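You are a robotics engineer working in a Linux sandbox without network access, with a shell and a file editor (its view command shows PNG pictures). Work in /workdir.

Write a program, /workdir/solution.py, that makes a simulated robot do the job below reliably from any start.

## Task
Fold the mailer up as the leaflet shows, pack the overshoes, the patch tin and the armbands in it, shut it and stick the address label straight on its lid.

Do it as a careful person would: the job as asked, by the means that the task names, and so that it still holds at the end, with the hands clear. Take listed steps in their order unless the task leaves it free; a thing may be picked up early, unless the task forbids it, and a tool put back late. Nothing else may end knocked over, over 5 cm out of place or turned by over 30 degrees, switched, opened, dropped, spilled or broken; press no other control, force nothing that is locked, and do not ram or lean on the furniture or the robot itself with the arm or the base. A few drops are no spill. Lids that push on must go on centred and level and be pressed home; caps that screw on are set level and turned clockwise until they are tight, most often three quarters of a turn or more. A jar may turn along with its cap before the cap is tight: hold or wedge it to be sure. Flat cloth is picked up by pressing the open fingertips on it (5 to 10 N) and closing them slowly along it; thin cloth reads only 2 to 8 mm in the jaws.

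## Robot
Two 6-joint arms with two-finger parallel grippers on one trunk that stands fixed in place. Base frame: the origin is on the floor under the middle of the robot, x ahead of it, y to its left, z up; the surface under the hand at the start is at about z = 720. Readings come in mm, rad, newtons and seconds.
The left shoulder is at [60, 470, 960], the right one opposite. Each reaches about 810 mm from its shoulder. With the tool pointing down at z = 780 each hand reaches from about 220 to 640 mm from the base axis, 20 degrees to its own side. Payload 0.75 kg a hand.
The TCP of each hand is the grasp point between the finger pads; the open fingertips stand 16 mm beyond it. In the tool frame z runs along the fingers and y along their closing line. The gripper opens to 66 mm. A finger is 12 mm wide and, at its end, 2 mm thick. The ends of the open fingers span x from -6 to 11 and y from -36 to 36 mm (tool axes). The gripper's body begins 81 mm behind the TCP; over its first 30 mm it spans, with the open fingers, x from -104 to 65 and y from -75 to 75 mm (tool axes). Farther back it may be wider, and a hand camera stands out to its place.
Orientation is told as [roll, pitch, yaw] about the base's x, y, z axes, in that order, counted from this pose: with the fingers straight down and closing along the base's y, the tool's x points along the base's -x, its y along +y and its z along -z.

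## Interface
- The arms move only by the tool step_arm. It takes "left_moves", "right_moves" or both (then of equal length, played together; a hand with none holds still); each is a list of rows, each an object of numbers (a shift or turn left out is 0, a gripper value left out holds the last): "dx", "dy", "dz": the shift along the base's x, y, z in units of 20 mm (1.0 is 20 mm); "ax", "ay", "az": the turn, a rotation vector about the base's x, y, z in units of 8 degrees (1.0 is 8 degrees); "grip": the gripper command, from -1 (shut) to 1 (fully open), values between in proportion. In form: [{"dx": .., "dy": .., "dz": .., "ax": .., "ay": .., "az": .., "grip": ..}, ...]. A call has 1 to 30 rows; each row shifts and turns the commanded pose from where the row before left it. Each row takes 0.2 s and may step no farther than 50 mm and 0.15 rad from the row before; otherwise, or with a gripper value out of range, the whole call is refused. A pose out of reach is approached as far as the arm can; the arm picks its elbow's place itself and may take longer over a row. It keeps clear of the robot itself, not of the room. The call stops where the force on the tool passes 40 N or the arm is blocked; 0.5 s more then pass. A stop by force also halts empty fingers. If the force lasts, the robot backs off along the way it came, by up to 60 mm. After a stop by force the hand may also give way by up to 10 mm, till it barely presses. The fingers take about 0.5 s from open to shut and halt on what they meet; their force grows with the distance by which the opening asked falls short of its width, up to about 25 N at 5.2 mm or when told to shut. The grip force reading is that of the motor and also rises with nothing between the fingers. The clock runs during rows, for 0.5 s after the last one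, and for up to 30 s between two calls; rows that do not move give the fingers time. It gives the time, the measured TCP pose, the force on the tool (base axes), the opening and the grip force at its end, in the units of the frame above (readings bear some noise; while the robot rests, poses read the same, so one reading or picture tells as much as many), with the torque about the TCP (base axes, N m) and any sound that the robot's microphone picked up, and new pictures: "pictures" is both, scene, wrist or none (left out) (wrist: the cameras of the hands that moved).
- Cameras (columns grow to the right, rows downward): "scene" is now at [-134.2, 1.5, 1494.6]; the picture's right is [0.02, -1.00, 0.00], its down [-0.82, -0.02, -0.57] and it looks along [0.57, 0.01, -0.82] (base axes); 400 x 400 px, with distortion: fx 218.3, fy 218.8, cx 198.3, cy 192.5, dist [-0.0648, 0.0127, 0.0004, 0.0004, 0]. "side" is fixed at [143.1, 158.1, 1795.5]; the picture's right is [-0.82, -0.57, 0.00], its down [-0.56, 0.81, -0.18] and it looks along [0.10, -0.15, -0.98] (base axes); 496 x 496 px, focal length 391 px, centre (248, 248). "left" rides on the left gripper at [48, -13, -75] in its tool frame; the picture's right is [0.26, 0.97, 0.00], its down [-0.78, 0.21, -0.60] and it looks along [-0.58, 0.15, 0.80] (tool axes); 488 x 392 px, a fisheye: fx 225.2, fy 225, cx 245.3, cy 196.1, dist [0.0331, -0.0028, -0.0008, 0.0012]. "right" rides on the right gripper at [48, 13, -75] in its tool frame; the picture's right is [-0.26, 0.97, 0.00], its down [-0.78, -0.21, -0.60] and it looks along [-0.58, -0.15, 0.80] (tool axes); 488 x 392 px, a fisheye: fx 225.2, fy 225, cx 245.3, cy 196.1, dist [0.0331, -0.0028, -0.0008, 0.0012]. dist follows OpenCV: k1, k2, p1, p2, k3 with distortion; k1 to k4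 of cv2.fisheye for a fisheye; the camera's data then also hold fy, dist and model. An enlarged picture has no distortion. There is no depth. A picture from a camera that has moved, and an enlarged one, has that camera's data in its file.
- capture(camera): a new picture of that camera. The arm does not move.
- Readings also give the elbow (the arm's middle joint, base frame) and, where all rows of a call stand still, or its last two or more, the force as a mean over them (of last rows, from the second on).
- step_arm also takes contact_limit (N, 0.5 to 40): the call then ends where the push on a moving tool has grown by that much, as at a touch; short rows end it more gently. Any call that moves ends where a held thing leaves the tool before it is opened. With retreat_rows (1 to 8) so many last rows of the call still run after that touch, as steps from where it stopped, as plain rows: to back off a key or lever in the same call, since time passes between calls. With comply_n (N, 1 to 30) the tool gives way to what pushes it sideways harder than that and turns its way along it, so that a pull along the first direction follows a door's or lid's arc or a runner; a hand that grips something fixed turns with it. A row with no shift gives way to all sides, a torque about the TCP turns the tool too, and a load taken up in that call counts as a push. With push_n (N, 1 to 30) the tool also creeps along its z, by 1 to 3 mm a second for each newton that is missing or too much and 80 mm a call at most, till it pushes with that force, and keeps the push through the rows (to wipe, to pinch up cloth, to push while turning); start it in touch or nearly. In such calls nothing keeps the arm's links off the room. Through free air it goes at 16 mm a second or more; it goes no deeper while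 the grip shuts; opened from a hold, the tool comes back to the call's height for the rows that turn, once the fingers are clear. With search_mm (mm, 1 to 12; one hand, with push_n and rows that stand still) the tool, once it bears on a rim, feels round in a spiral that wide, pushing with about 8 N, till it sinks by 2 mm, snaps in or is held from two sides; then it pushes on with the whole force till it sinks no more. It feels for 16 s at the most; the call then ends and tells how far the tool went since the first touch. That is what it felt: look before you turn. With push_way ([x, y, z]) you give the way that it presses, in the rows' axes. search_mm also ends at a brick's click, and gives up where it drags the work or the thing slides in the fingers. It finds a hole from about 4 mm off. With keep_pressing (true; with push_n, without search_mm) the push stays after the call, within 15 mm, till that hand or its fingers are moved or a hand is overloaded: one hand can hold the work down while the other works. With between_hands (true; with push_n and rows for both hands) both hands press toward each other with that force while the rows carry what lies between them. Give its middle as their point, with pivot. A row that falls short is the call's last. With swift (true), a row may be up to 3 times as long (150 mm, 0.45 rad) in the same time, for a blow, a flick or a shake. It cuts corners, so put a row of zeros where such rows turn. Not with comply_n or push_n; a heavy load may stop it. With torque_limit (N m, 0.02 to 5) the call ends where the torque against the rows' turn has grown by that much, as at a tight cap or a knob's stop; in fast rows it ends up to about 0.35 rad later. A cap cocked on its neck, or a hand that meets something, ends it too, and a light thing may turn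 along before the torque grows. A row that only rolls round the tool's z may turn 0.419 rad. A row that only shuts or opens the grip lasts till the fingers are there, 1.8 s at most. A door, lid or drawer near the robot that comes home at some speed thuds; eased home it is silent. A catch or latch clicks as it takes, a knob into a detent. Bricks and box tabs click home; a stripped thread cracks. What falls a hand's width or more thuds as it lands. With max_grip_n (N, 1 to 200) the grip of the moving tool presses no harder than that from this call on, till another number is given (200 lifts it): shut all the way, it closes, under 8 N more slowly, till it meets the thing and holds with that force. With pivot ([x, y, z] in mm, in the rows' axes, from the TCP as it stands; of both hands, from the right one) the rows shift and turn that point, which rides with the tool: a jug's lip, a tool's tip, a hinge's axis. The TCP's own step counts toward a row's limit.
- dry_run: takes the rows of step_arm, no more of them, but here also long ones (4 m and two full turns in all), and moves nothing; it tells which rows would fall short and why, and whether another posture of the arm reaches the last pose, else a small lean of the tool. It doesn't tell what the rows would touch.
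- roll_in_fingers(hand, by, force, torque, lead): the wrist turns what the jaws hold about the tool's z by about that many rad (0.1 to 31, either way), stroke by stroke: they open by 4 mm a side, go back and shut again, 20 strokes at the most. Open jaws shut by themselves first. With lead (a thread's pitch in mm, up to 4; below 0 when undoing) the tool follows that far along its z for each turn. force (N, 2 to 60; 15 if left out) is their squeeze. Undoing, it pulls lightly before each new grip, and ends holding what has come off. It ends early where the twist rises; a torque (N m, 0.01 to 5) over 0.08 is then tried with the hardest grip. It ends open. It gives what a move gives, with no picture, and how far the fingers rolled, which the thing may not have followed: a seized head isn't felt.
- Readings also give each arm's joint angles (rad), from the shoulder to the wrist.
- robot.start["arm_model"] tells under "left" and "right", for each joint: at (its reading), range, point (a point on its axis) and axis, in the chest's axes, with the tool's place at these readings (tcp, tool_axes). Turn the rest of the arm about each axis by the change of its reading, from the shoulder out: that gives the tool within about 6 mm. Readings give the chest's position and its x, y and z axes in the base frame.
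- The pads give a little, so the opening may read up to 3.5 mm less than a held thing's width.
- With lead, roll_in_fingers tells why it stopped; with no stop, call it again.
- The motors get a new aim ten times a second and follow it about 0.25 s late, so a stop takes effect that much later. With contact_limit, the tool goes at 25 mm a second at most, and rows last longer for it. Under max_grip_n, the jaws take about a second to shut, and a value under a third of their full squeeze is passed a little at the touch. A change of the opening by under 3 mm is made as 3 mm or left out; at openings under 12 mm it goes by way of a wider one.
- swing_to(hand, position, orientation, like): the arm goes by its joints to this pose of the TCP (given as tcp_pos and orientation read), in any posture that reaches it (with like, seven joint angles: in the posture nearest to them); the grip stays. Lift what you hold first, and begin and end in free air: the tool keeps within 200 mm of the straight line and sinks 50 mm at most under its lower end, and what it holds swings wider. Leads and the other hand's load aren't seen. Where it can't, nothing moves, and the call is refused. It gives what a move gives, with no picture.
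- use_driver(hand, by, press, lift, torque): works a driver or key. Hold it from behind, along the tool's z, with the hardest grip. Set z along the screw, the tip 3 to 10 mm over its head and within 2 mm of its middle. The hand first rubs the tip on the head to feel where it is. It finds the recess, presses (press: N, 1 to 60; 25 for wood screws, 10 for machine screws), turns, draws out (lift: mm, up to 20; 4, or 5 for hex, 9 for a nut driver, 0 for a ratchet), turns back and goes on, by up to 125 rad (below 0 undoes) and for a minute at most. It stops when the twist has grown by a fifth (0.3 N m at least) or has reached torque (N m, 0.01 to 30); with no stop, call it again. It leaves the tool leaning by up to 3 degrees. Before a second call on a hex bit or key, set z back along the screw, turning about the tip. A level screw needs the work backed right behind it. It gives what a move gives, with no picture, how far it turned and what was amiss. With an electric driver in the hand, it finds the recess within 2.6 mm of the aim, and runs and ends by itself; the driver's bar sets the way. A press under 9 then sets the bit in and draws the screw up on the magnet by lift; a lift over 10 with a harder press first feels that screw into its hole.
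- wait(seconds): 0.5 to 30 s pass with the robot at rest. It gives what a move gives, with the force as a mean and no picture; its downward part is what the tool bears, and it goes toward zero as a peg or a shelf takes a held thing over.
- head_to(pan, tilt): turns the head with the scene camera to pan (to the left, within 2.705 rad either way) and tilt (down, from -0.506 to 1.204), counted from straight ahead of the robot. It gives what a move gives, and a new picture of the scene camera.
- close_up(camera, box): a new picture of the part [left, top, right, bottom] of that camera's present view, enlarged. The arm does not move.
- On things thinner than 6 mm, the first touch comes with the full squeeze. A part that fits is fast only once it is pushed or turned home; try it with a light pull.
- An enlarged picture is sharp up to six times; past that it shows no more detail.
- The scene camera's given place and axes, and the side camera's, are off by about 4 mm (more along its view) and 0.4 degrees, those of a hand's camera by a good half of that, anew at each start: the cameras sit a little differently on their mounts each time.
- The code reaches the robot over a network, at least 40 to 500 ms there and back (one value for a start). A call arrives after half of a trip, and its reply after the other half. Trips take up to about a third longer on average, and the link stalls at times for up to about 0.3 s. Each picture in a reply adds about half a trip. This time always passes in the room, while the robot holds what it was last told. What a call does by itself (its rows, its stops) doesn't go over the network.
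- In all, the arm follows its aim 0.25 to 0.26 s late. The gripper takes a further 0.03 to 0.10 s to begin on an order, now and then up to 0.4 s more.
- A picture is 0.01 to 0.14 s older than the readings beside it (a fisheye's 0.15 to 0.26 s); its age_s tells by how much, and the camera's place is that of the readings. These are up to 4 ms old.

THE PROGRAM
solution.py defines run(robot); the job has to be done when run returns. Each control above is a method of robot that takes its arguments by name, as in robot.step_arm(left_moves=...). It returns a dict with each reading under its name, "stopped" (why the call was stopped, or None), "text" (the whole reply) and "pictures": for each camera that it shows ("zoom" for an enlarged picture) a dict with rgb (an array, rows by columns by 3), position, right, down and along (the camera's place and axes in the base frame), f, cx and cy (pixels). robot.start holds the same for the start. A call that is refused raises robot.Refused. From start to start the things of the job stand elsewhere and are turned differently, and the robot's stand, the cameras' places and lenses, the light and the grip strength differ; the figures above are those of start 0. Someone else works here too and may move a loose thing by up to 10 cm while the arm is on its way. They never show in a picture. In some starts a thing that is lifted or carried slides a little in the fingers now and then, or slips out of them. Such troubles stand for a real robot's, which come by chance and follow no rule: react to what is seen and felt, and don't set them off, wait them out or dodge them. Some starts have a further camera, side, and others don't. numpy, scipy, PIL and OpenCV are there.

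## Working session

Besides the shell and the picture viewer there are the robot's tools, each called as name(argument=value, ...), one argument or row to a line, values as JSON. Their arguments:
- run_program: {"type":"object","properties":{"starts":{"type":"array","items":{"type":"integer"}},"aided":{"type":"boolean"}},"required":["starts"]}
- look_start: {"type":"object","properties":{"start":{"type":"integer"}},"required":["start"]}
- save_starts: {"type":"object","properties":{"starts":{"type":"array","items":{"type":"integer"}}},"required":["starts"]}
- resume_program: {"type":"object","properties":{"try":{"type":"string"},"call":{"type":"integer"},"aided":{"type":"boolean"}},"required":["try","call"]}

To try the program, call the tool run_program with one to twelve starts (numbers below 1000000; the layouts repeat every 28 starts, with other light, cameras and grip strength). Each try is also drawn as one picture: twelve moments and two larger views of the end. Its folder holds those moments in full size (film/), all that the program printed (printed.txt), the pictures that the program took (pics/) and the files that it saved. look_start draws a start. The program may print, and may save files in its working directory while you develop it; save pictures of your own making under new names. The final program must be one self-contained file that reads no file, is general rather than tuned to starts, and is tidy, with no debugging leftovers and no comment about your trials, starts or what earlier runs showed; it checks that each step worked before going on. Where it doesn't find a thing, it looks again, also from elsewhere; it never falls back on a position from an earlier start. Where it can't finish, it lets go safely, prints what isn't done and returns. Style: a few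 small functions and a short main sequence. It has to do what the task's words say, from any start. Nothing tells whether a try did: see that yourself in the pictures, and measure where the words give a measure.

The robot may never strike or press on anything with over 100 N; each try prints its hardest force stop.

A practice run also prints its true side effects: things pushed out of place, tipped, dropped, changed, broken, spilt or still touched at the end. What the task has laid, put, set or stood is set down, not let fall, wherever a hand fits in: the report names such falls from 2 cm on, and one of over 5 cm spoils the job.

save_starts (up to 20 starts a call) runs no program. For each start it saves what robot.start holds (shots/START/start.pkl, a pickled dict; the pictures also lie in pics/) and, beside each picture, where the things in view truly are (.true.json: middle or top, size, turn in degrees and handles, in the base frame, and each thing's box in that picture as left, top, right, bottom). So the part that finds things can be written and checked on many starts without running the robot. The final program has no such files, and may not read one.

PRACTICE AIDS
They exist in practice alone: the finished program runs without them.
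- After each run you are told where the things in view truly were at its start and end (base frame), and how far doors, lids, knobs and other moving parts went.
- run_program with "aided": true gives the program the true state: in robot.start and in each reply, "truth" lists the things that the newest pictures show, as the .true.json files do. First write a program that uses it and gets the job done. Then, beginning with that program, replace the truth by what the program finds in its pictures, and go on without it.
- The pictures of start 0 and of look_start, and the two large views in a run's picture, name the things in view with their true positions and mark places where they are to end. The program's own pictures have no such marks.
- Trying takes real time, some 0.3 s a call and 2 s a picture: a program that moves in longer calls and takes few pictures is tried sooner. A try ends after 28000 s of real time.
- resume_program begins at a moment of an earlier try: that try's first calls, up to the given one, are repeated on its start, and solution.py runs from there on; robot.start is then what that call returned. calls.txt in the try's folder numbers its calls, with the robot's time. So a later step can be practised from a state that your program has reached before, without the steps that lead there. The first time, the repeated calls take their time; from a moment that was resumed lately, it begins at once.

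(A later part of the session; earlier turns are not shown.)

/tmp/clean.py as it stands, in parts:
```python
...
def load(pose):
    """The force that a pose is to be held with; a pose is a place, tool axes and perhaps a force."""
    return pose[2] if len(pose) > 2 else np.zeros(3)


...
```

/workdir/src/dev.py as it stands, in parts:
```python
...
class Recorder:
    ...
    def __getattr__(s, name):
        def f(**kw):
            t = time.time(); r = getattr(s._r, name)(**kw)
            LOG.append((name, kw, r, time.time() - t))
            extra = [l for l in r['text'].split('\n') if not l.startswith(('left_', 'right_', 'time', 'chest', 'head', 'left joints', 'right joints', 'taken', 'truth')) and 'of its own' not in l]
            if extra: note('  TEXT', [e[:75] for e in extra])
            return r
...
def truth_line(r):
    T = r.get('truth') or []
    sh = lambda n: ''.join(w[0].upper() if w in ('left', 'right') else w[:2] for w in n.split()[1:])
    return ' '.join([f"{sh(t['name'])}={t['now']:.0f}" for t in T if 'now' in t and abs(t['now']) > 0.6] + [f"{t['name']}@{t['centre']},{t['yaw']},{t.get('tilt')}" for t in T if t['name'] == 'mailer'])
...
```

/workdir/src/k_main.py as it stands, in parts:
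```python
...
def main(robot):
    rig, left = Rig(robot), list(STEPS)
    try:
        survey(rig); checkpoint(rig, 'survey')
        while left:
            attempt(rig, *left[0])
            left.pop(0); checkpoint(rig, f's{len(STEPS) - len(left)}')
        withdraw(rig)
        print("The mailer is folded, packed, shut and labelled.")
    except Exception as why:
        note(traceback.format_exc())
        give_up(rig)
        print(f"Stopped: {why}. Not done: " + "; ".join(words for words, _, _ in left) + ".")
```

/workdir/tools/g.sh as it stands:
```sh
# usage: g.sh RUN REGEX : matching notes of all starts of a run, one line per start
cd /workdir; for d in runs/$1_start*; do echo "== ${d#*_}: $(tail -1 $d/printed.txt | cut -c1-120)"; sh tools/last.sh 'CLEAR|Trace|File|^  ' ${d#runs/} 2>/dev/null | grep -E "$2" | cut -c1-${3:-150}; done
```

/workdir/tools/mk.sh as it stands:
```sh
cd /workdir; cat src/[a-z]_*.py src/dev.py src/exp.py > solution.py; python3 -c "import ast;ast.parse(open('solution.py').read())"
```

View /workdir/runs/095_start117/film.png

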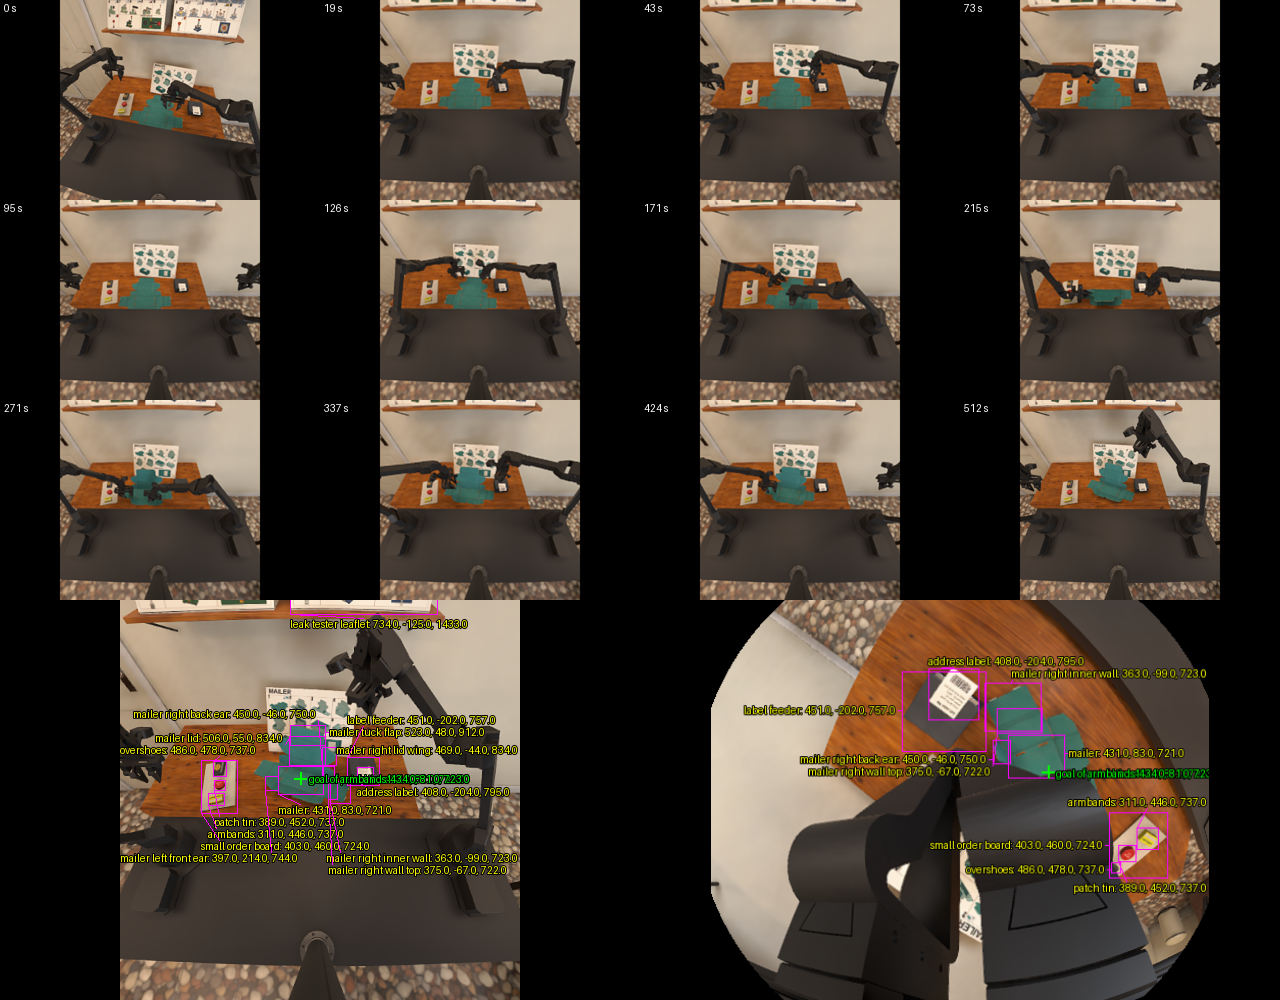

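```bash
cd /workdir && sed -i "s/'taken', 'truth'))/'taken', 'truth', 'stops so far'))/" src/dev.py && cat > tools/calls.py <<'EOF'
"""calls.py RUN a b hand : readings of calls a..b"""
import pickle,sys,numpy as np,re
np.set_printoptions(precision=1,suppress=True,linewidth=200)
d='/workdir/runs/'+sys.argv[1]; L=pickle.load(open(d+'/log.pkl','rb')); a,b=int(sys.argv[2]),int(sys.argv[3])
base=int(sys.argv[5]) if len(sys.argv)>5 else 0
for k in range(a,b+1):
    n,kw,r,t=L[k-1-base]; h=sys.argv[4]
    if h+'_force' in r: print(k,n,{x[0]:len(v) for x,v in kw.items() if 'moves' in x},np.array(r[h+'_tcp_pos']),np.array(r[h+'_force']),np.array2string(np.delete(r[h+'_joint angles'],2),precision=2),r[h+'_opening'],*[l[:260] for l in r['text'].split('\n') if 'reach' in l or l.startswith('stopped')])
EOF
python3 tools/calls.py 095_start117 144 175 right; python3 tools/calls.py 095_start117 241 248 right; for s in 112 118 119 130; do grep -m1 -A0 "SEE hold_base" runs/095_start$s/notes.txt; n=$(grep -m1 "SEE hold_base" runs/095_start$s/notes.txt | sed 's/\[\([0-9]*\)\].*/\1/'); python3 tools/calls.py 095_start$s $((n-1)) $((n+7)) right | cut -c1-110 | sed -n '1p;4p;5p;6p'; done
```

```text
144 step_arm {'r': 2} [298.6  93.7 777.2] [ 9.4 16.5 -7.5] [1.12 0.88 1.2  0.23 0.66 0.93] 0.0
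145 step_arm {'r': 25} [344.6  51.2 845. ] [10.2 15.9 -4.7] [ 1.02  0.67  1.4   0.29  0.59 -2.27] 0.0
147 step_arm {'r': 6} [349.   67.7 747. ] [ -7.9 -10.7   6.6] [ 1.03  0.9   1.33  0.41  0.4  -2.42] 0.0
148 step_arm {'r': 4} [346.7  63.  735.1] [ 7.1  8.3 14.1] [ 1.03  0.91  1.36  0.44  0.36 -2.44] 0.0
150 step_arm {'l': 3} [346.6  63.  735.2] [ 6.2  5.8 13.1] [ 1.03  0.91  1.36  0.43  0.36 -2.44] 0.0
151 step_arm {'l': 2} [346.5  63.  735.2] [ 5.5  6.9 12.8] [ 1.03  0.91  1.36  0.43  0.36 -2.44] 0.0
152 step_arm {'l': 12} [348.4  62.9 737.6] [ 5.9  7.1 13.3] [ 1.02  0.9   1.36  0.44  0.36 -2.44] 0.0
153 wait {} [348.8  62.6 737.4] [ 6.   6.4 15.2] [ 1.02  0.9   1.36  0.44  0.36 -2.45] 0.0
154 step_arm {'l': 3} [346.3  62.8 735.8] [ 4.9  6.9 14.4] [ 1.03  0.91  1.36  0.44  0.36 -2.45] 0.0
155 step_arm {'l': 2} [346.3  63.9 738.4] [1.6 1.1 1.2] [ 1.03  0.9   1.36  0.46  0.36 -2.46] 0.0 stopped in row 1 (right hand): the force on the tool passed its limit at 40 N (the readings are from after the stop); the commanded pose is now the measured one
156 step_arm {'l': 4} [346.4  63.8 738.2] [0.  1.3 0.3] [ 1.03  0.9   1.37  0.46  0.36 -2.46] 0.0
158 step_arm {'l': 2} [346.4  63.7 738. ] [0.6 0.8 1.7] [ 1.03  0.9   1.37  0.46  0.36 -2.46] 0.0
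159 step_arm {'l': 18} [346.4  63.5 737.7] [0.4 0.3 0.7] [ 1.03  0.9   1.37  0.46  0.36 -2.46] 0.0
160 step_arm {'l': 5} [346.4  63.4 737.6] [2.4 2.8 1.2] [ 1.03  0.9   1.37  0.46  0.36 -2.46] 0.0
161 step_arm {'l': 12} [348.1  62.5 737.5] [1.8 1.5 0.9] [ 1.02  0.9   1.37  0.46  0.36 -2.46] 0.0
162 step_arm {'l': 9} [347.8  62.5 737.3] [ 2.  -0.2  0.1] [ 1.02  0.9   1.37  0.46  0.36 -2.46] 0.0
163 wait {} [347.6  62.2 737. ] [1.1 0.6 0.4] [ 1.02  0.9   1.37  0.46  0.36 -2.46] 0.0
164 step_arm {'l': 7} [347.4  62.2 736.9] [0.  0.1 0.6] [ 1.02  0.9   1.37  0.46  0.36 -2.46] 0.0
165 step_arm {'r': 7} [356.3  64.6 855.7] [-0.7  0.3 -7.4] [ 1.01  0.68  1.37  0.33  0.53 -2.31] 0.0
166 step_arm {'r': 17} [ 331.4 -139.9  961.7] [ 8.7 12.9 -1.3] [ 0.92  0.26  1.56 -0.08  1.32 -0.12] 0.0
168 step_arm {'l': 1} [ 331.3 -140.9  961.7] [ 9.1 12.3 -1. ] [ 0.92  0.26  1.56 -0.09  1.32 -0.11] 0.0
169 step_arm {'l': 2} [ 331.2 -141.1  961.8] [ 8.  11.5 -1.1] [ 0.92  0.26  1.56 -0.09  1.32 -0.11] 0.0
170 step_arm {'l': 13} [ 331.1 -141.6  961.9] [ 7.9 10.3 -0.6] [ 0.92  0.26  1.56 -0.09  1.32 -0.11] 0.0
171 step_arm {'l': 21} [ 331.2 -142.2  962.3] [ 5.   7.1 -2. ] [ 0.92  0.26  1.56 -0.09  1.32 -0.11] 0.0
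172 step_arm {'r': 4} [ 337.8 -127.8  991.3] [ -8.7 -12.5  -3.4] [ 0.93  0.29  1.41 -0.09  1.44 -0.12] 0.0
173 step_arm {'r': 16} [ 348.9 -103.6 1139.1] [-12.1 -17.6 -12. ] [ 0.94  0.57  0.45 -0.11  2.13 -0.19] 0.0
174 step_arm {'r': 25} [ 353.8  -98.3 1145.6] [-11.8 -16.  -18.9] [ 0.94  0.61  0.35 -0.12  2.14 -0.21] 0.0 right hand out of reach, approached as far as the arm can: row 1 (row 1: joint 5 at its end (1 is at the shoulder); short by 18.0 mm and 0.0 rad)
175 step_arm {'r': 2} [ 352.7 -101.8 1140.1] [15.1 19.8 13.3] [ 0.94  0.44  0.67 -0.11  1.93 -0.2 ] 0.0
242 step_arm {'l': 2} [ 312.3 -150.2  959.7] [ 7.   9.2 -1.7] [ 0.96  0.22  1.63 -0.13  1.33  0.07] 0.0
243 step_arm {'l': 2} [ 312.2 -150.3  959.8] [ 6.5  9.6 -1.7] [ 0.96  0.22  1.63 -0.13  1.33  0.07] 0.0
244 step_arm {'l': 13} [ 312.  -150.6  960.2] [ 5.9  8.4 -2.6] [ 0.96  0.22  1.63 -0.13  1.33  0.07] 0.0
245 step_arm {'l': 20} [ 311.9 -150.9  960.6] [ 5.2  6.9 -2.4] [ 0.96  0.22  1.63 -0.13  1.33  0.07] 0.0
246 step_arm {'r': 4} [ 319.4 -143.5  987.2] [ -7.  -12.   -3.8] [ 0.98  0.26  1.49 -0.17  1.47  0.07] 0.0
247 step_arm {'r': 15} [ 328.3 -124.7 1132.7] [-10.5 -17.5 -12.4] [ 1.    0.44  0.72 -0.24  2.08 -0.04] 0.0
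248 step_arm {'r': 21} [ 343.6 -131.4 1151.5] [-12.7 -20.6 -18.8] [ 0.97  0.51  0.52 -0.27  2.18 -0.11] 0.0 right hand out of reach, approached as far as the arm can: row 2 (row 2: joint 5 at its end (1 is at the shoulder); short by 23.0 mm and 0.017 rad)
[171] SEE hold_base [378. -50. -93.] moved [-0.  0.  0.] err  doubt 52 back:84/
170 step_arm {'r': 4} [353.1 -93.3 739.7] [ 0.1 -1.7 16.1] [ 0.83  0.63  1.91  0.81  0.25 -2.88] 0.0
174 step_arm {'l': 12} [353.  -92.8 740.2] [-1.7 -0.8 17.4] [ 0.83  0.63  1.91  0.81  0.26 -2.88] 0.0
175 wait {} [353.1 -92.8 740.1] [-0.4 -1.2 14.7] [ 0.83  0.63  1.91  0.81  0.26 -2.88] 0.0
176 step_arm {'l': 2} [353.  -92.9 739.7] [ 0.1  0.8 15.7] [ 0.83  0.64  1.91  0.81  0.26 -2.88] 0.0
[156] SEE hold_base [378.  75. -92.] moved [-1. -0. -0.] err  doubt 52 back:82/
155 step_arm {'r': 4} [343.3  31.7 730.2] [ 4.5  6.2 14.7] [ 0.99  0.86  1.46  0.5   0.39 -2.53] 0.0
159 step_arm {'l': 12} [343.7  32.  731.5] [-0.2 -0.3 15.9] [ 0.99  0.86  1.46  0.52  0.39 -2.54] 0.0
160 wait {} [344.2  31.8 731.4] [ 0.2  0.7 16.3] [ 0.99  0.86  1.46  0.52  0.39 -2.54] 0.0
161 step_arm {'l': 3} [343.7  31.4 730.2] [ 0.6  1.2 16. ] [ 0.99  0.86  1.46  0.52  0.39 -2.54] 0.0
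[162] SEE hold_base [377.  83. -91.] moved [-0. -0.  0.] err  doubt 49 back:82/
161 step_arm {'r': 4} [361.5  32.1 736. ] [ 1.2  5.1 13.3] [ 0.95  0.87  1.44  0.63  0.4  -2.54] 0.0
165 step_arm {'l': 12} [361.6  32.  736.7] [ 0.2  4.9 13.9] [ 0.95  0.87  1.44  0.64  0.41 -2.54] 0.0
166 wait {} [361.8  31.9 736.6] [ 2.   5.6 13.2] [ 0.95  0.87  1.44  0.64  0.41 -2.54] 0.0
167 step_arm {'l': 3} [361.7  31.7 735.7] [ 1.3  4.6 13.4] [ 0.95  0.87  1.44  0.64  0.41 -2.54] 0.0
[160] SEE hold_base [378.  51. -91.] moved [ 0. -0.  0.] err  doubt 58 back:83/
159 step_arm {'r': 4} [349.6   8.4 737.6] [-1.6  0.9 15.9] [ 0.96  0.8   1.59  0.68  0.31 -2.68] 0.0
163 step_arm {'l': 12} [350.1   8.5 738.3] [-1.7 -0.7 17.9] [ 0.96  0.8   1.59  0.67  0.31 -2.67] 0.0
164 wait {} [351.    8.4 738.6] [-0.8 -1.4 16.9] [ 0.96  0.8   1.59  0.67  0.31 -2.67] 0.0
165 step_arm {'l': 3} [350.5   8.3 737.7] [-1.5 -2.2 18.3] [ 0.96  0.8   1.59  0.67  0.31 -2.67] 0.0
```

```bash
cd /workdir && cat > src/exp.py <<'EOF'
def run(robot):
    robot=Recorder(robot)
    def show(t,r): print(t,r['right_tcp_pos'],r['right_force'],r['right_ft_torque'],r['left_tcp_pos'],r['left_force'],r['left_opening'],r['stopped'],truth_line(r)[:150])
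    show('s',robot.start)
    for k in range(2): show('w',robot.wait(seconds=1))
    robot.close_up(camera='scene',box=[130,90,250,210])
    robot.capture(camera='right'); robot.capture(camera='left')
    for mm in (3,6,10,15,20,25):
        r=robot.step_arm(left_moves=[{'grip':mm/33-1}]*2,max_grip_n=200); show(mm,r)
        if r['stopped']: break
    robot.close_up(camera='scene',box=[130,90,250,210])
EOF
sh tools/mk.sh
```

```text
(no output)
```

resume_program(
  try="095_start117",
  call=154,
  aided=true,
)

```text
start 117: the program ran to its end; ended at 315 s after 12 calls; force stops 0; side effects: mailer is still touched; mailer left front ear is still touched; picture: runs/096_start117/film.png
truly, at the start (base frame, mm): mailer middle [305.0, 122.0, 721.0], turned -89.0 degrees; overshoes middle [486.0, 478.0, 737.0], turned 6.0 degrees; mailer inside top [309.0, 122.0, 723.0], turned -89.0 degrees; patch tin middle [389.0, 452.0, 737.0], turned -78.0 degrees; armbands middle [311.0, 446.0, 737.0], turned -73.0 degrees; address label middle [408.0, -204.0, 795.0], turned -87.0 degrees; mailer right outer wall middle [307.0, -3.0, 721.0], turned to -0.0 degrees (shut 90.0, open 0.0); mailer right wall top middle [308.0, -38.0, 721.0], turned to 0.0 degrees (shut 90.0, open 0.0); mailer right front ear middle [223.0, 7.0, 721.0], turned to -0.0 degrees (shut 90.0, open 0.0); mailer right inner wall middle [308.0, -72.0, 721.0], turned to 0.0 degrees (shut 90.0, open 0.0); mailer right back ear middle [391.0, 9.0, 721.0], turned to 0.0 degrees (shut 90.0, open 0.0); mailer front wall middle [220.0, 121.0, 721.0], turned to 0.0 degrees (shut 90.0, open 0.0); mailer back wall middle [391.0, 123.0, 721.0], turned to -0.0 degrees (shut 90.0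, open 0.0); mailer right lid wing middle [477.0, 19.0, 721.0], turned to 0.0 degrees (shut 90.0, open 0.0); mailer lid middle [475.0, 124.0, 721.0], turned to -0.0 degrees (shut 90.0, open 0.0); mailer left front ear middle [220.0, 234.0, 721.0], turned to -0.0 degrees (shut 90.0, open 0.0)
truly, at the end (base frame, mm): mailer middle [379.0, 98.0, 721.0], turned -90.0 degrees; overshoes middle [486.0, 478.0, 737.0], turned 6.0 degrees; mailer inside top [383.0, 98.0, 723.0], turned -90.0 degrees; patch tin middle [389.0, 452.0, 737.0], turned -78.0 degrees; armbands middle [311.0, 446.0, 737.0], turned -73.0 degrees; address label middle [408.0, -204.0, 795.0], turned -87.0 degrees; mailer left front ear middle [300.0, 206.0, 745.0], turned to 44.1 degrees (shut 90.0, open 0.0); mailer front wall middle [295.0, 99.0, 729.0], turned to 13.2 degrees (shut 90.0, open 0.0); mailer right outer wall middle [379.0, -27.0, 722.0], turned to 0.7 degrees (shut 90.0, open 0.0); mailer right front ear middle [296.0, -15.0, 729.0], turned to 0.4 degrees (shut 90.0, open 0.0); mailer left outer wall middle [380.0, 223.0, 722.0], turned to 0.2 degrees (shut 90.0, open 0.0); mailer back wall middle [438.0, 98.0, 753.0], turned to 81.3 degrees (shut 90.0, open 0.0); mailer left wall top middle [380.0, 258.0, 722.0], turned to -0.1 degrees (shut 90.0, open 0.0); mailer right back ear middle [440.0, -15.0, 751.0], turned to -6.0 degrees (shut 90.0, open 0.0); mailer right wall top middle [379.0, -61.0, 722.0], turned to 0.0 degrees (shut 90.0, open 0.0); mailer left inner wall middle [380.0, 293.0, 722.0], turned to -0.1 degrees (shut 90.0, open 0.0)
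truly, parts that move: mailer right outer wall turns from 90 (shut) to 0 (open) degrees: -0 at the start, -0 to 2.4 on the way, 0.7 at the end; mailer right wall top turns from 90 (shut) to 0 (open) degrees: 0 at the start, 0 to 0 on the way, 0 at the end; mailer right front ear turns from 90 (shut) to 0 (open) degrees: -0 at the start, -0 to 0.5 on the way, 0.4 at the end; mailer right inner wall turns from 90 (shut) to 0 (open) degrees: 0 at the start, 0 to 0 on the way, -0 at the end; mailer right back ear turns from 90 (shut) to 0 (open) degrees: 0 at the start, -6 to 0.1 on the way, -6 at the end; mailer front wall turns from 90 (shut) to 0 (open) degrees: 0 at the start, 0 to 25.6 on the way, 13.2 at the end; mailer back wall turns from 90 (shut) to 0 (open) degrees: -0 at the start, -0 to 144.2 on the way, 81.3 at the end; mailer right lid wing turns from 90 (shut) to 0 (open) degrees: 0 at the start, 0 to 0.1 on the way, 0.1 at the end
s [346.5, 63.0, 735.7] [4.3, 6.8, 14.1] [0.29, -0.13, -0.08] [292.7, 209.7, 760.4] [10.1, -9.2, -13.4] 2.1 None Lfrea=54 frwa=23 Rouwa=1 bawa=81 Rbaea=-6 mailer@[380.0, 99.0, 722.0],-90.0,0
w [346.4, 63.0, 735.7] [3.7, 7.5, 13.6] [0.06, 0.11, 0.04] [292.3, 209.7, 760.5] [9.3, -9.1, -12.5] 1.9 None Lfrea=54 frwa=23 Rouwa=1 bawa=81 Rbaea=-6 mailer@[380.0, 99.0, 722.0],-90.0,0
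w [346.2, 63.0, 735.7] [4.3, 6.9, 14.4] [0.05, 0.07, 0.06] [292.0, 209.9, 760.3] [7.7, -9.1, -12.8] 1.9 None Lfrea=54 frwa=23 Rouwa=1 bawa=81 Rbaea=-6 mailer@[380.0, 99.0, 722.0],-90.0,1
3 [346.0, 62.7, 735.2] [4.4, 6.6, 14.7] [0.05, 0.09, 0.04] [291.4, 211.6, 759.8] [7.7, -2.8, -9.8] 3.8 None Lfrea=58 frwa=18 Rouwa=1 bawa=81 Rbaea=-6 mailer@[380.0, 99.0, 721.0],-90.0,0
6 [346.0, 62.7, 735.2] [5.1, 6.2, 14.3] [0.11, 0.09, 0.01] [291.5, 211.8, 759.8] [4.6, -3.1, -9.0] 5.7 None Lfrea=57 frwa=17 Rouwa=1 bawa=81 Rbaea=-6 mailer@[379.0, 99.0, 721.0],-90.0,0
10 [346.0, 62.6, 735.2] [3.6, 5.2, 14.6] [0.07, 0.09, -0.02] [292.3, 210.7, 760.5] [7.2, -5.2, -8.3] 9.6 None Lfrea=57 frwa=16 Rouwa=1 bawa=81 Rbaea=-6 mailer@[379.0, 98.0, 721.0],-90.0,0
15 [345.8, 62.5, 735.6] [3.4, 5.5, 15.2] [0.09, 0.07, -0.01] [292.2, 212.0, 760.2] [2.4, -2.4, -8.8] 14.7 None Lfrea=51 frwa=15 Rouwa=1 bawa=81 Rbaea=-6 mailer@[379.0, 98.0, 721.0],-90.0,0
20 [345.8, 62.5, 735.6] [4.1, 5.7, 14.6] [0.13, 0.1, -0.02] [292.3, 212.0, 760.3] [3.5, -2.8, -9.4] 19.6 None Lfrea=48 frwa=14 Rouwa=1 bawa=81 Rbaea=-6 mailer@[379.0, 98.0, 721.0],-90.0,0
25 [345.8, 62.4, 735.6] [3.3, 4.5, 13.5] [0.1, 0.08, -0.03] [292.4, 212.1, 760.4] [6.4, -3.5, -9.7] 24.8 None Lfrea=44 frwa=13 Rouwa=1 bawa=81 Rbaea=-6 mailer@[379.0, 98.0, 721.0],-90.0,0
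```

```bash
cd /workdir && cat > src/exp.py <<'EOF'
def run(robot):
    robot=Recorder(robot)
    def show(t,r): print(t,r['time_s'],r['right_tcp_pos'],r['right_force'],r['right_ft_torque'],r['left_tcp_pos'],r['left_force'],r['left_opening'],r['text'] [-330:] if r['stopped'] else '')
    show('s',robot.start)
    r=robot.step_arm(left_moves=[{'grip':25/33-1}]*2,max_grip_n=200); show(25,r)
EOF
sh tools/mk.sh; sh tools/g.sh 095 'lifted|SEE lift_front.*front:|SEE raise_front|SEE pry' 120 | grep -v '^==' | sed 's/moved.*doubt//' | cut -c1-90
```

```text
[83] SEE pry [287. -32. -93.]  44 left wing:-1/
[93] SEE pry [284. -44. -92.]  48 left wing:0/
[103] SEE pry [284. -53. -92.]  45 left wing:16/
[161] SEE pry [382. -41. -93.]  47 left front ear:16/ back:85/
[175] lifted [96.8 -82. 40.2] [-10.6 5.4 1.2] 2.5
[179] SEE lift_front_wall [379. -50. -93.]  61 front:18/ left front ear:29/ back:84/
[189] SEE raise_front_wall [377. -59. -97.]  42 front:48/ back:82/
[82] SEE pry [299. 2. -91.]  51 left wing:14/
[141] SEE pry [381. 80. -91.]  42 left front ear:21/ back:84/
[155] lifted [96.6 -81.1 40. ] [-11.5 3. 1.7] 3.3
[159] SEE lift_front_wall [379. 68. -91.]  56 front:14/ left front ear:29/ back:83/
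[169] SEE raise_front_wall [383. 54. -98.]  39 front:44/ back:82/
[82] SEE pry [301. -55. -90.]  46 left wing:14/
[140] SEE pry [382. 1. -93.]  48 left front ear:16/ back:85/
[154] lifted [96.7 -81.2 39.4] [-11.7 7.4 1.7] 2.5
[158] SEE lift_front_wall [378. -9. -92.]  50 front:18/ left front ear:29/ back:84/
[168] SEE raise_front_wall [377. -18. -97.]  34 front:48/ back:82/
[79] SEE pry [300. -53. -88.]  45 left wing:11/
[86] SEE pry [300. -54. -88.]  45 left wing:22/
[145] SEE pry [379. -96. -97.]  57 left front ear:18/ back:85/
[159] lifted [94.9 -84. 38.5] [-12. 10.5 0.6] 2.6
[163] SEE lift_front_wall [373. -105. -97.]  46 front:18/ left front ear:30/ back:83/
[173] SEE raise_front_wall [368. -110. -98.]  34 front:48/ back:82/
[80] SEE pry [304. 40. -92.]  42 left wing:14/
[138] SEE pry [378. 30. -92.]  33 left front ear:21/ back:85/
[152] lifted [97.6 -79.4 39.6] [-9.6 2.9 -0.2] 3.0
[156] SEE lift_front_wall [375. 19. -92.]  45 front:17/ left front ear:30/ back:82/
[166] SEE raise_front_wall [373. 9. -96.]  25 front:49/ back:81/
[81] SEE pry [299. 69. -95.]  40 left wing:14/
[139] SEE pry [377. 109. -91.]  44 left front ear:17/ back:84/
[153] lifted [96.8 -84. 38.8] [-11.8 1. 0.2] 4.0
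[157] SEE lift_front_wall [379. 94. -94.]  48 front:12/ left front ear:29/ back:80/
[167] SEE raise_front_wall [388. 91. -97.]  51 front:11/ back:79/
[196] SEE raise_front_wall [387. 85. -100.]  55 front:10/ back:79/
[226] lifted [95.4 -82.1 40.8] [-11. 2.7 -0.7] 2.7
[230] SEE lift_front_wall [382. 85. -99.]  44 front:17/ left front ear:29/ back:77/
[240] SEE raise_front_wall [425. 83. -111.]  44 front:22/ back:77/
[241] SEE raise_front_wall [426. 83. -111.]  41 front:20/ back:78/
[80] SEE pry [301. 72. -86.]  44 left wing:14/
[138] SEE pry [380. 88. -92.]  28 left front ear:3/ back:85/
[146] SEE pry [379. 86. -92.]  33 left front ear:15/ back:84/
[160] lifted [97.7 -78.6 41.8] [-9.3 1.8 2.4] 2.3
[164] SEE lift_front_wall [378. 75. -92.]  49 front:19/ left front ear:28/ back:82/
[174] SEE raise_front_wall [377. 62. -96.]  33 front:48/ back:82/
[81] SEE pry [308. 61. -91.]  46 left wing:13/
[142] SEE pry [379. 93. -92.]  35 left front ear:10/ back:84/
[152] SEE pry [379. 92. -92.]  39 left front ear:18/ back:83/
[166] lifted [98.4 -79.6 41. ] [-9.9 -2.6 1.4] 2.5
[170] SEE lift_front_wall [377. 82. -92.]  54 front:18/ left front ear:29/ back:82/
[180] SEE raise_front_wall [379. 76. -95.]  34 front:49/ back:81/
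[89] SEE pry [301. -0. -90.]  47 left wing:13/
[147] SEE pry [379. 0. -92.]  49 left front ear:18/ back:85/
[161] lifted [97.8 -81.9 38.4] [-11.7 5.2 1.4] 3.6
[165] SEE lift_front_wall [376. -10. -93.]  56 front:15/ left front ear:29/ back:83/
[175] SEE raise_front_wall [373. -19. -96.]  38 front:49/ back:81/
[82] SEE pry [302. -0. -89.]  44 left wing:12/
[92] SEE pry [301. -3. -88.]  46 left wing:24/
[150] SEE pry [381. 60. -92.]  50 left front ear:19/ back:84/
[164] lifted [96.5 -80.3 39.7] [-9.1 3.7 1.5] 2.6
[168] SEE lift_front_wall [379. 51. -91.]  69 front:18/ left front ear:28/ back:83/
[178] SEE raise_front_wall [378. 39. -96.]  40 front:48/ back:81/
```

resume_program(
  try="095_start117",
  call=154,
)

```text
start 117: the program ran to its end; ended at 304 s after 1 calls; force stops 1, the hardest at 40 N; side effects: mailer is still touched; mailer left front ear is still touched; picture: runs/097_start117/film.png
truly, at the start (base frame, mm): mailer middle [305.0, 122.0, 721.0], turned -89.0 degrees; overshoes middle [486.0, 478.0, 737.0], turned 6.0 degrees; mailer inside top [309.0, 122.0, 723.0], turned -89.0 degrees; patch tin middle [389.0, 452.0, 737.0], turned -78.0 degrees; armbands middle [311.0, 446.0, 737.0], turned -73.0 degrees; address label middle [408.0, -204.0, 795.0], turned -87.0 degrees; mailer right outer wall middle [307.0, -3.0, 721.0], turned to -0.0 degrees (shut 90.0, open 0.0); mailer right wall top middle [308.0, -38.0, 721.0], turned to 0.0 degrees (shut 90.0, open 0.0); mailer right front ear middle [223.0, 7.0, 721.0], turned to -0.0 degrees (shut 90.0, open 0.0); mailer right inner wall middle [308.0, -72.0, 721.0], turned to 0.0 degrees (shut 90.0, open 0.0); mailer right back ear middle [391.0, 9.0, 721.0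], turned to 0.0 degrees (shut 90.0, open 0.0); mailer front wall middle [220.0, 121.0, 721.0], turned to 0.0 degrees (shut 90.0, open 0.0); mailer back wall middle [391.0, 123.0, 721.0], turned to -0.0 degrees (shut 90.0, open 0.0); mailer right lid wing middle [477.0, 19.0, 721.0], turned to 0.0 degrees (shut 90.0, open 0.0); mailer lid middle [475.0, 124.0, 721.0], turned to -0.0 degrees (shut 90.0, open 0.0); mailer left front ear middle [220.0, 234.0, 721.0], turned to -0.0 degrees (shut 90.0, open 0.0)
truly, at the end (base frame, mm): mailer middle [381.0, 94.0, 723.0], turned -90.0 degrees; overshoes middle [486.0, 478.0, 737.0], turned 6.0 degrees; mailer inside top [385.0, 94.0, 724.0], turned -90.0 degrees; patch tin middle [389.0, 452.0, 737.0], turned -78.0 degrees; armbands middle [311.0, 446.0, 737.0], turned -73.0 degrees; address label middle [408.0, -204.0, 795.0], turned -87.0 degrees; mailer left front ear middle [301.0, 202.0, 746.0], turned to 39.4 degrees (shut 90.0, open 0.0); mailer front wall middle [297.0, 94.0, 731.0], turned to 12.2 degrees (shut 90.0, open 0.0); mailer right outer wall middle [381.0, -31.0, 723.0], turned to 0.3 degrees (shut 90.0, open 0.0); mailer right front ear middle [298.0, -20.0, 731.0], turned to 0.5 degrees (shut 90.0, open 0.0); mailer left outer wall middle [381.0, 219.0, 723.0], turned to 0.3 degrees (shut 90.0, open 0.0); mailer back wall middle [441.0, 94.0, 753.0], turned to 80.8 degrees (shut 90.0, open 0.0); mailer left wall top middle [381.0, 254.0, 723.0], turned to -0.0 degrees (shut 90.0, open 0.0); mailer right back ear middle [443.0, -20.0, 751.0], turned to -6.0 degrees (shut 90.0, open 0.0); mailer left inner wall middle [381.0, 288.0, 723.0], turned to -0.0 degrees (shut 90.0, open 0.0); mailer right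 wall top middle [381.0, -66.0, 723.0], turned to -0.0 degrees (shut 90.0, open 0.0)
truly, parts that move: mailer right outer wall turns from 90 (shut) to 0 (open) degrees: -0 at the start, -0 to 1.2 on the way, 0.3 at the end; mailer right wall top turns from 90 (shut) to 0 (open) degrees: 0 at the start, 0 to 0 on the way, -0 at the end; mailer right front ear turns from 90 (shut) to 0 (open) degrees: -0 at the start, -0 to 0.5 on the way, 0.5 at the end; mailer right inner wall turns from 90 (shut) to 0 (open) degrees: 0 at the start, 0 to 0 on the way, 0 at the end; mailer right back ear turns from 90 (shut) to 0 (open) degrees: 0 at the start, -6 to 0 on the way, -6 at the end; mailer front wall turns from 90 (shut) to 0 (open) degrees: 0 at the start, 0 to 23.2 on the way, 12.2 at the end; mailer back wall turns from 90 (shut) to 0 (open) degrees: -0 at the start, -0 to 81.4 on the way, 80.8 at the end; mailer right lid wing turns from 90 (shut) to 0 (open) degrees: 0 at the start, 0 to 0 on the way, 0 at the end
s 302.6 [346.5, 63.0, 735.7] [4.3, 6.8, 14.1] [0.29, -0.13, -0.08] [292.7, 209.7, 760.4] [10.1, -9.2, -13.4] 2.1 
25 303.6 [346.4, 64.2, 738.5] [1.7, 1.9, 2.1] [-0.21, 0.19, 0.17] [293.0, 209.6, 760.7] [-0.5, -1.8, 1.9] 25.1 6]
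chest position: [0.1, 0.1, 960.0]
chest axes: [[1.0, 0.0, 0.0], [0.0, 1.0, 0.0], [0.0, 0.0, 1.0]]
head pan, tilt: [-0.002, 1.002]
stops so far: 1, the hardest at 40 N
stopped in row 1 (right hand): the force on the tool passed its limit at 40 N (the readings are from after the stop); the commanded pose is now the measured one
```

```bash
cd /workdir && cat tools/fake.py | head -60; sh tools/last.sh 'CLEAR|^\[[0-9]+\] +$|File|^  ' 095_start116 | grep -B12 -A22 "out of reach" | head -70 | cut -c1-170; python3 tools/calls.py 095_start116 1 620 right | grep -B2 "out of reach"
```

```text
"""offline check of the moves: python3 tools/fake.py 'code using rig' layouts..."""
CHECK=True
import sys,pickle,subprocess,collections,multiprocessing
subprocess.run('sh /workdir/tools/mk.sh',shell=True,cwd='/workdir')
src=open('/workdir/solution.py').read(); exec(compile(src,'/workdir/solution.py','exec'))
sys.path.insert(0,'/workdir/tools'); from layouts import things as lay_things, rect
def _play(self,paths,jaws={}):
    for h,P in paths.items():
        arm=self.arms[h]; arm.q=arm.aim=P[-1][0]; p,R=arm.pose()
        if p[2]<TABLE+3:
            q=arm.solve(vec(p[0],p[1],TABLE+3),R,arm.q)
            if q is not None: arm.q=q
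        self.rows+=len(P)/len(paths)
    for h,mm in jaws.items(): self.arms[h].opening=self.arms[h].gap=mm
Arm.learn=lambda s:None
def _call(s,name,**k):
    for a in s.arms.values(): a.gap=a.opening
    s.rows+=k.get('seconds',0)*5+4
Rig.call=_call
def look(rig,*a,**k): pass
def rep(*a,**k): return collections.defaultdict(float)
def checkpoint(*a): pass
def find_good(rig,name): return vec(*rig.T[name]['centre'][:2],rig.T[name]['yaw'])
def one(arg):
    code,s=arg; NOTE.clear()
    class R: start=pickle.load(open(f'/workdir/shots/{s}/start.pkl','rb'))
    rig=Rig(R); T,o=lay_things(s); rig.true_things=o; rig.angles={}; rig.rows=0; rig.T=T
    rig.blank=vec(*T['mailer']['centre'][:2],T['mailer']['yaw'])
    for h,a in rig.arms.items(): a.q=a.aim=a.joints(REST[h]); a.goal=REST[h]
    try: exec(code,globals(),{'rig':rig,'s':s})
    except Trouble as e: note('  CLEAR',caller_of(e),{'TROUBLE '+str(e)[:30]:-99})
    return s,list(NOTE),rig.rows/5
def caller_of(e): return '>'.join(f'{f.name}:{f.lineno}' for f in [f for f in traceback.extract_tb(e.__traceback__) if f.name not in('move','swing','joints','<dictcomp>','<module>','one')][-2:])
if __name__=='__main__':
    L=[int(x) for x in sys.argv[2:]] or [0,3,9,12,20,27]
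    with multiprocessing.Pool() as P: res=P.map(one,[(sys.argv[1],s) for s in L])
    W=collections.defaultdict(lambda:collections.defaultdict(list))
    for s,notes,t in res:
        for n in notes:
            if 'CLEAR' in n:
                head,d=n.split('CLEAR ')[1].split(' {',1)
                for k,v in eval('{'+d).items(): W[head][k].append((v,s))
    for head,d in W.items(): print(head,'; '.join(f"{k} {min(v)[0]}@{min(v)[1]}x{len({s for _,s in v})}" for k,v in d.items()))
    print('time',round(max(t for _,_,t in res)))
[260] rolled [87.6 -9.4 11.2] [-11.2 16.8 5.4] 9.5
[265] clicks 2 2
[266] SEE roll_side [389. 26. -94.] moved [1. 3. -0.] err doubt 30 back:89/ front:87/
[272] CHECKPOINT s5
[275] SEE approach [389. 27. -93.] moved [0. 1. 1.] err doubt 25 back:89/ front:87/
[280] taken [35.7 -57.3 4.1] [0.1 -6.7 14.3] 2.0
[283] SEE carry [368. 42. -107.] moved [-1. -2. 1.] err doubt 29 back:89/ front:89/
[288] front ear [55.7 -28.9 29. ] [-5.6 -12.1 3.9] 0.0
[290] SEE fold_ear [368. 43. -107.] moved [-1. 1. -0.] err doubt 27 right front ear:95/ back:89/ front:89/
[294] tipped [39.7 -39.4 51.6] [-13.1 11.6 3.4] 2.0
[296] under [206. -22.6 15.4] [-6.8 -10.1 6.7] 60.0
[297] bent [186.5 -10.4 22.8] [-6.6 -9. 7.5] 60.0
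[298] TEXT ['right hand out of reach, approached as far as the arm can: row 13 (row 13: ']
[298] AGAIN attempt:1974>fold_side:1543>raise_side:1467 the arm was stopped: out of reach
[307] SEE attempt [369. 47. -107.] moved [1. 4. 0.] err doubt 27 front:90/ right front ear:96/ right outer:13/ right top:3/ back:89/
[310] SEE approach [369. 47. -107.] moved [0. -0. -0.] err doubt 22 back:89/ front:89/
[315] taken [34.6 -54.3 4.4] [-8. 5.7 11.6] 2.0
[316] SEE carry [369. 44. -106.] moved [-0. -3. 1.] err doubt 25 back:89/ front:89/
[319] tipped [39.5 -39.5 52. ] [-13.5 11. 4.4] 2.0
[321] under [206.7 -21.8 17.2] [-5.6 -13.5 7.9] 59.2
[322] bent [187.6 -10.1 25.2] [-7.8 -8.1 7. ] 59.8
[325] stood [79.6 -5.7 76.6] [-11.1 -22.1 6.2] 62.2
[329] SEE raise_side [369. 47. -106.] moved [1. 3. -0.] err doubt 22 right outer:48/ right top:25/ back:89/ front:89/
[333] (75, 60) [80.4 -8.1 95. ] [-7.5 -15.4 1.9] 65.5
[334] (90, 75) [49.3 -6.7 79. ] [-7.6 -16.9 2.3] 65.5
[335] (92, 100) [43.7 -7. 59.3] [-8.6 -16.9 4. ] 65.8
[336] (92, 120) [45.3 -7.3 46.6] [-8.2 -17.3 4.7] 65.8
[337] (92, 138) [52.2 -7.5 35.5] [-7.5 -16.7 4.9] 46.5
[338] 38 [56.5 -7.2 17.7] [-7.7 -16.4 5.4] 38.0
[339] 26 [66.5 -6.3 15.9] [10.5 17.7 -1.8] 27.0
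[340] 17 [71.4 -6.2 16.1] [7. 16.2 10.4] 22.2
[341] 9 [81.3 -6. 15.2] [1.3 0. 14.9] 12.0
[342] TEXT ['heard: click, click']
[345] rolled [86.4 -9.7 10.1] [-11.7 -23.9 5.3] 9.8
[349] clicks 4 4
[350] SEE roll_side [368. 46. -106.] moved [-1. -1. 0.] err doubt 19 lid:-0/ flap:1/
296 step_arm {'r': 5} [ 286.7 -137.3  765.5] [ -6.8 -10.1   6.7] [ 0.93  0.44  2.37  2.9   0.33 -1.65] 60.0
297 step_arm {'r': 15, 'l': 15} [ 304.2 -121.5  772.5] [-6.6 -9.   7.5] [ 0.93  0.44  2.27  2.87  0.21 -1.62] 60.0
298 step_arm {'r': 30} [325.1 -88.9 792.5] [-3.7 -5.4  0.9] [ 0.89  0.45  2.09  1.56  0.18 -0.21] 60.0 right hand out of reach, approached as far as the arm can: row 13 (row 13: the arm can't take that pose from this posture; short by 15.0 mm and 0.087 rad)
```

```bash
cd /workdir && sh tools/g.sh 095 'found|at hand|lies|grasp|AGAIN' 100 | sed 's/^\[[0-9]*\] //' | tr '\n' ';' | sed 's/==/\n==/g; s/The mailer is folded, packed, shut and labelled.//g; s/at hand //g; s/overshoes/o/g; s/patch tin/t/g; s/armbands/a/g' | sed 's/grasp[^;]*;//g' | cut -c1-700
```

```text
== start112: ;found o [442. 274. 96.] 0.72;o [2. 4. 4.] 0.5;o [-2. -2. -4.] 0.64;o [10. -2. -4.] 0.75;lies [31.1 4.4] 85.94358333545486;found t [424. 374. 0.] 0.69;t [-2. 0. 0.] 0.55;t [0. -2. 0.] 0.61;t [12. 2. 0.] 0.76;lies [27.6 5.7] 89.76611622323468;found a [418. 450. 18.] 0.79;a [-2. -2. -4.] 0.79;a [2. 4. -10.] 0.53;a [8. 0. 2.] 0.76;lies [-30.4 1.6] 91.72458782974705;
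== start113: ;found o [418. 516. 156.] 0.57;o [2. -8. 4.] 0.78;o [-2. 0. 0.] 0.58;o [8. -4. -4.] 0.67;lies [33.5 3.5] 86.14008778387152;found t [518. 502. 0.] 0.78;t [2. 0. 0.] 0.79;t [-2. 0. 0.] 0.52;t [10. -2. 0.] 0.76;lies [28.5 2.7] 89.66152835977043;found a [590. 474. 78.] 0.77;a [2. -4. 4.] 0.79;a [2. 0. 0.] 0.55;a [12. 0. 0.] 0.78;lies [-28.7 5.9] 89.75532101003591;
== start114: ;found o [428. 432. 126.] 0.61;o [2. -4. -4.] 0.8;o [0. 0. 0.] 0.64;o [12. -4. 0.] 0.73;lies [30.9 6. ] 89.74280600408147;found t [496. 358. 0.] 0.79;t [0. 0. 0.] 0.78;t [0. -2. 0.] 0.61;t [10. -2. 0.] 0.79;lies [32.3 3.2] 90.02694010341347;found a [534. 290. 42.] 0.77;a [0. 0. 0.] 0.8;a [0. -10. 18.] 0.49;a [10. -4. 0.] 0.79;lies [-29.2 2.6] 90.01776906792924;
== start115: ;found o [374. 240. 48.] 0.76;o [0. -2. -4.] 0.74;o [-2. 0. 0.] 0.64;o [10. 0. 4.] 0.67;lies [27.3 4.5] 94.14309474341998;found t [432. 322. 0.] 0.79;t [-66. -46. 0.] 0.25;AGAIN pack:1650>pick:1593>good_at_hand:1168 the hand does not see the t;found t [384. 240. 0.] 0.79;t [0. -4. 0.] 0.66;t [-4. 0. 0.] 0.48;t [12. -2. 0.] 0.67;lies [31.9 3.2] 89.94416323981527;found a [484. 376. 150.] 0.77;a [-4. 2. -10.] 0.66;a [4. 8. -10.] 0.52;a [6. 0. 4.] 0.78;lies [-32. 1.9] 93.87906835775398;
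== start116: ;AGAIN attempt:1974>fold_side:1543>raise_side:1467 the arm was stopped: out of reach;found o [554. 450. 168.] 0.75;o [-2. -4. -4.] 0.76;o [2. 0. 4.] 0.57;o [8. 0. 4.] 0.61;lies [23.7 2.7] 94.17456764402226;found t [456. 454. 0.] 0.78;t [0. 0. 0.] 0.64;t [-2. -2. 0.] 0.54;t [18. 0. 0.] 0.55;lies [26.6 11.6] 90.35555606238329;found a [378. 472. 90.] 0.78;a [0. -4. 0.] 0.8;a [2. -8. 22.] 0.51;a [8. 0. 0.] 0.78;lies [-30.8 0.8] 89.80012004826912;
== start117: Stopped: it did not work in four tries. Not done: stand the front wall up; fold the right back ear in; fold the left bac;AGAIN attempt:1974>stand_front_wall:1334>need:1013 the front crease stands at only 11 degrees;AGAIN attempt:1972>withdraw:1964 the arm was stopped: out of reach;AGAIN attempt:1974>stand_front_wall:1334>need:1013 the front crease stands at only 10 degrees;AGAIN attempt:1974>stand_front_wall:1334>need:1013 the front crease stands at only 20 degrees;
== start118: ;found o [382. 592. 102.] 0.65;o [2. -4. -4.] 0.79;o [-2. 4. -4.] 0.5;o [8. -4. 4.] 0.72;lies [29.7 2. ] 93.95354116974706;found t [416. 500. 0.] 0.79;t [0. -2. 0.] 0.58;t [2. 0. 0.] 0.6;t [16. 2. 0.] 0.5;lies [27.8 9.9] 90.32614124436583;found a [424. 420. 18.] 0.76;a [-4. 0. 0.] 0.8;a [8. -6. 24.] 0.54;a [6. -2. 2.] 0.78;lies [-32. 1.] 92.21274635393044;
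== start119: ;found o [588. 470. 156.] 0.63;o [4. 6. 0.] 0.77;o [-4. 0. -4.] 0.55;o [10. -8. -4.] 0.67;lies [29.8 2. ] 85.92165329297691;found t [494. 496. 0.] 0.78;t [4. 0. 0.] 0.79;t [-4. 0. 0.] 0.56;t [16. -4. 0.] 0.68;lies [33. 7.1] 90.02645668245111;found a [422. 528. 78.] 0.8;a [2. -2. 0.] 0.8;a [-2. -14. 10.] 0.46;a [8. -2. 0.] 0.78;lies [-27.2 1.5] 89.61981994274247;
== start120: ;found o [546. 362. 144.] 0.65;o [4. 4. -4.] 0.61;o [-2. -2. -4.] 0.57;o [8. -2. -4.] 0.6;lies [27.4 -1.1] 85.73015834470144;found t [466. 418. 0.] 0.78;t [2. 0. 0.] 0.79;t [-4. -2. 0.] 0.42;t [14. -6. 0.] 0.77;lies [33.6 8. ] 90.32456554664236;found a [410. 472. 60.] 0.78;a [2. 0. 0.] 0.78;a [0. -12. 10.] 0.45;a [10. -2. 0.] 0.77;lies [-29.9 2.8] 89.49627530792151;
== start130: ;found o [600. 454. 156.] 0.71;o [2. 2. 4.] 0.79;o [-2. 0. -4.] 0.46;o [4. -4. -4.] 0.71;lies [29.3 1.7] 86.11237826114089;found t [502. 478. 0.] 0.77;t [4. -2. 0.] 0.79;t [-4. -2. 0.] 0.54;t [18. -4. 0.] 0.65;lies [32.5 10.6] 90.01736042032208;found a [430. 508. 78.] 0.79;a [0. -2. 0.] 0.79;a [2. -8. 18.] 0.52;a [8. -4. 2.] 0.78;lies [-27.3 3.6] 92.0802059605941;
```

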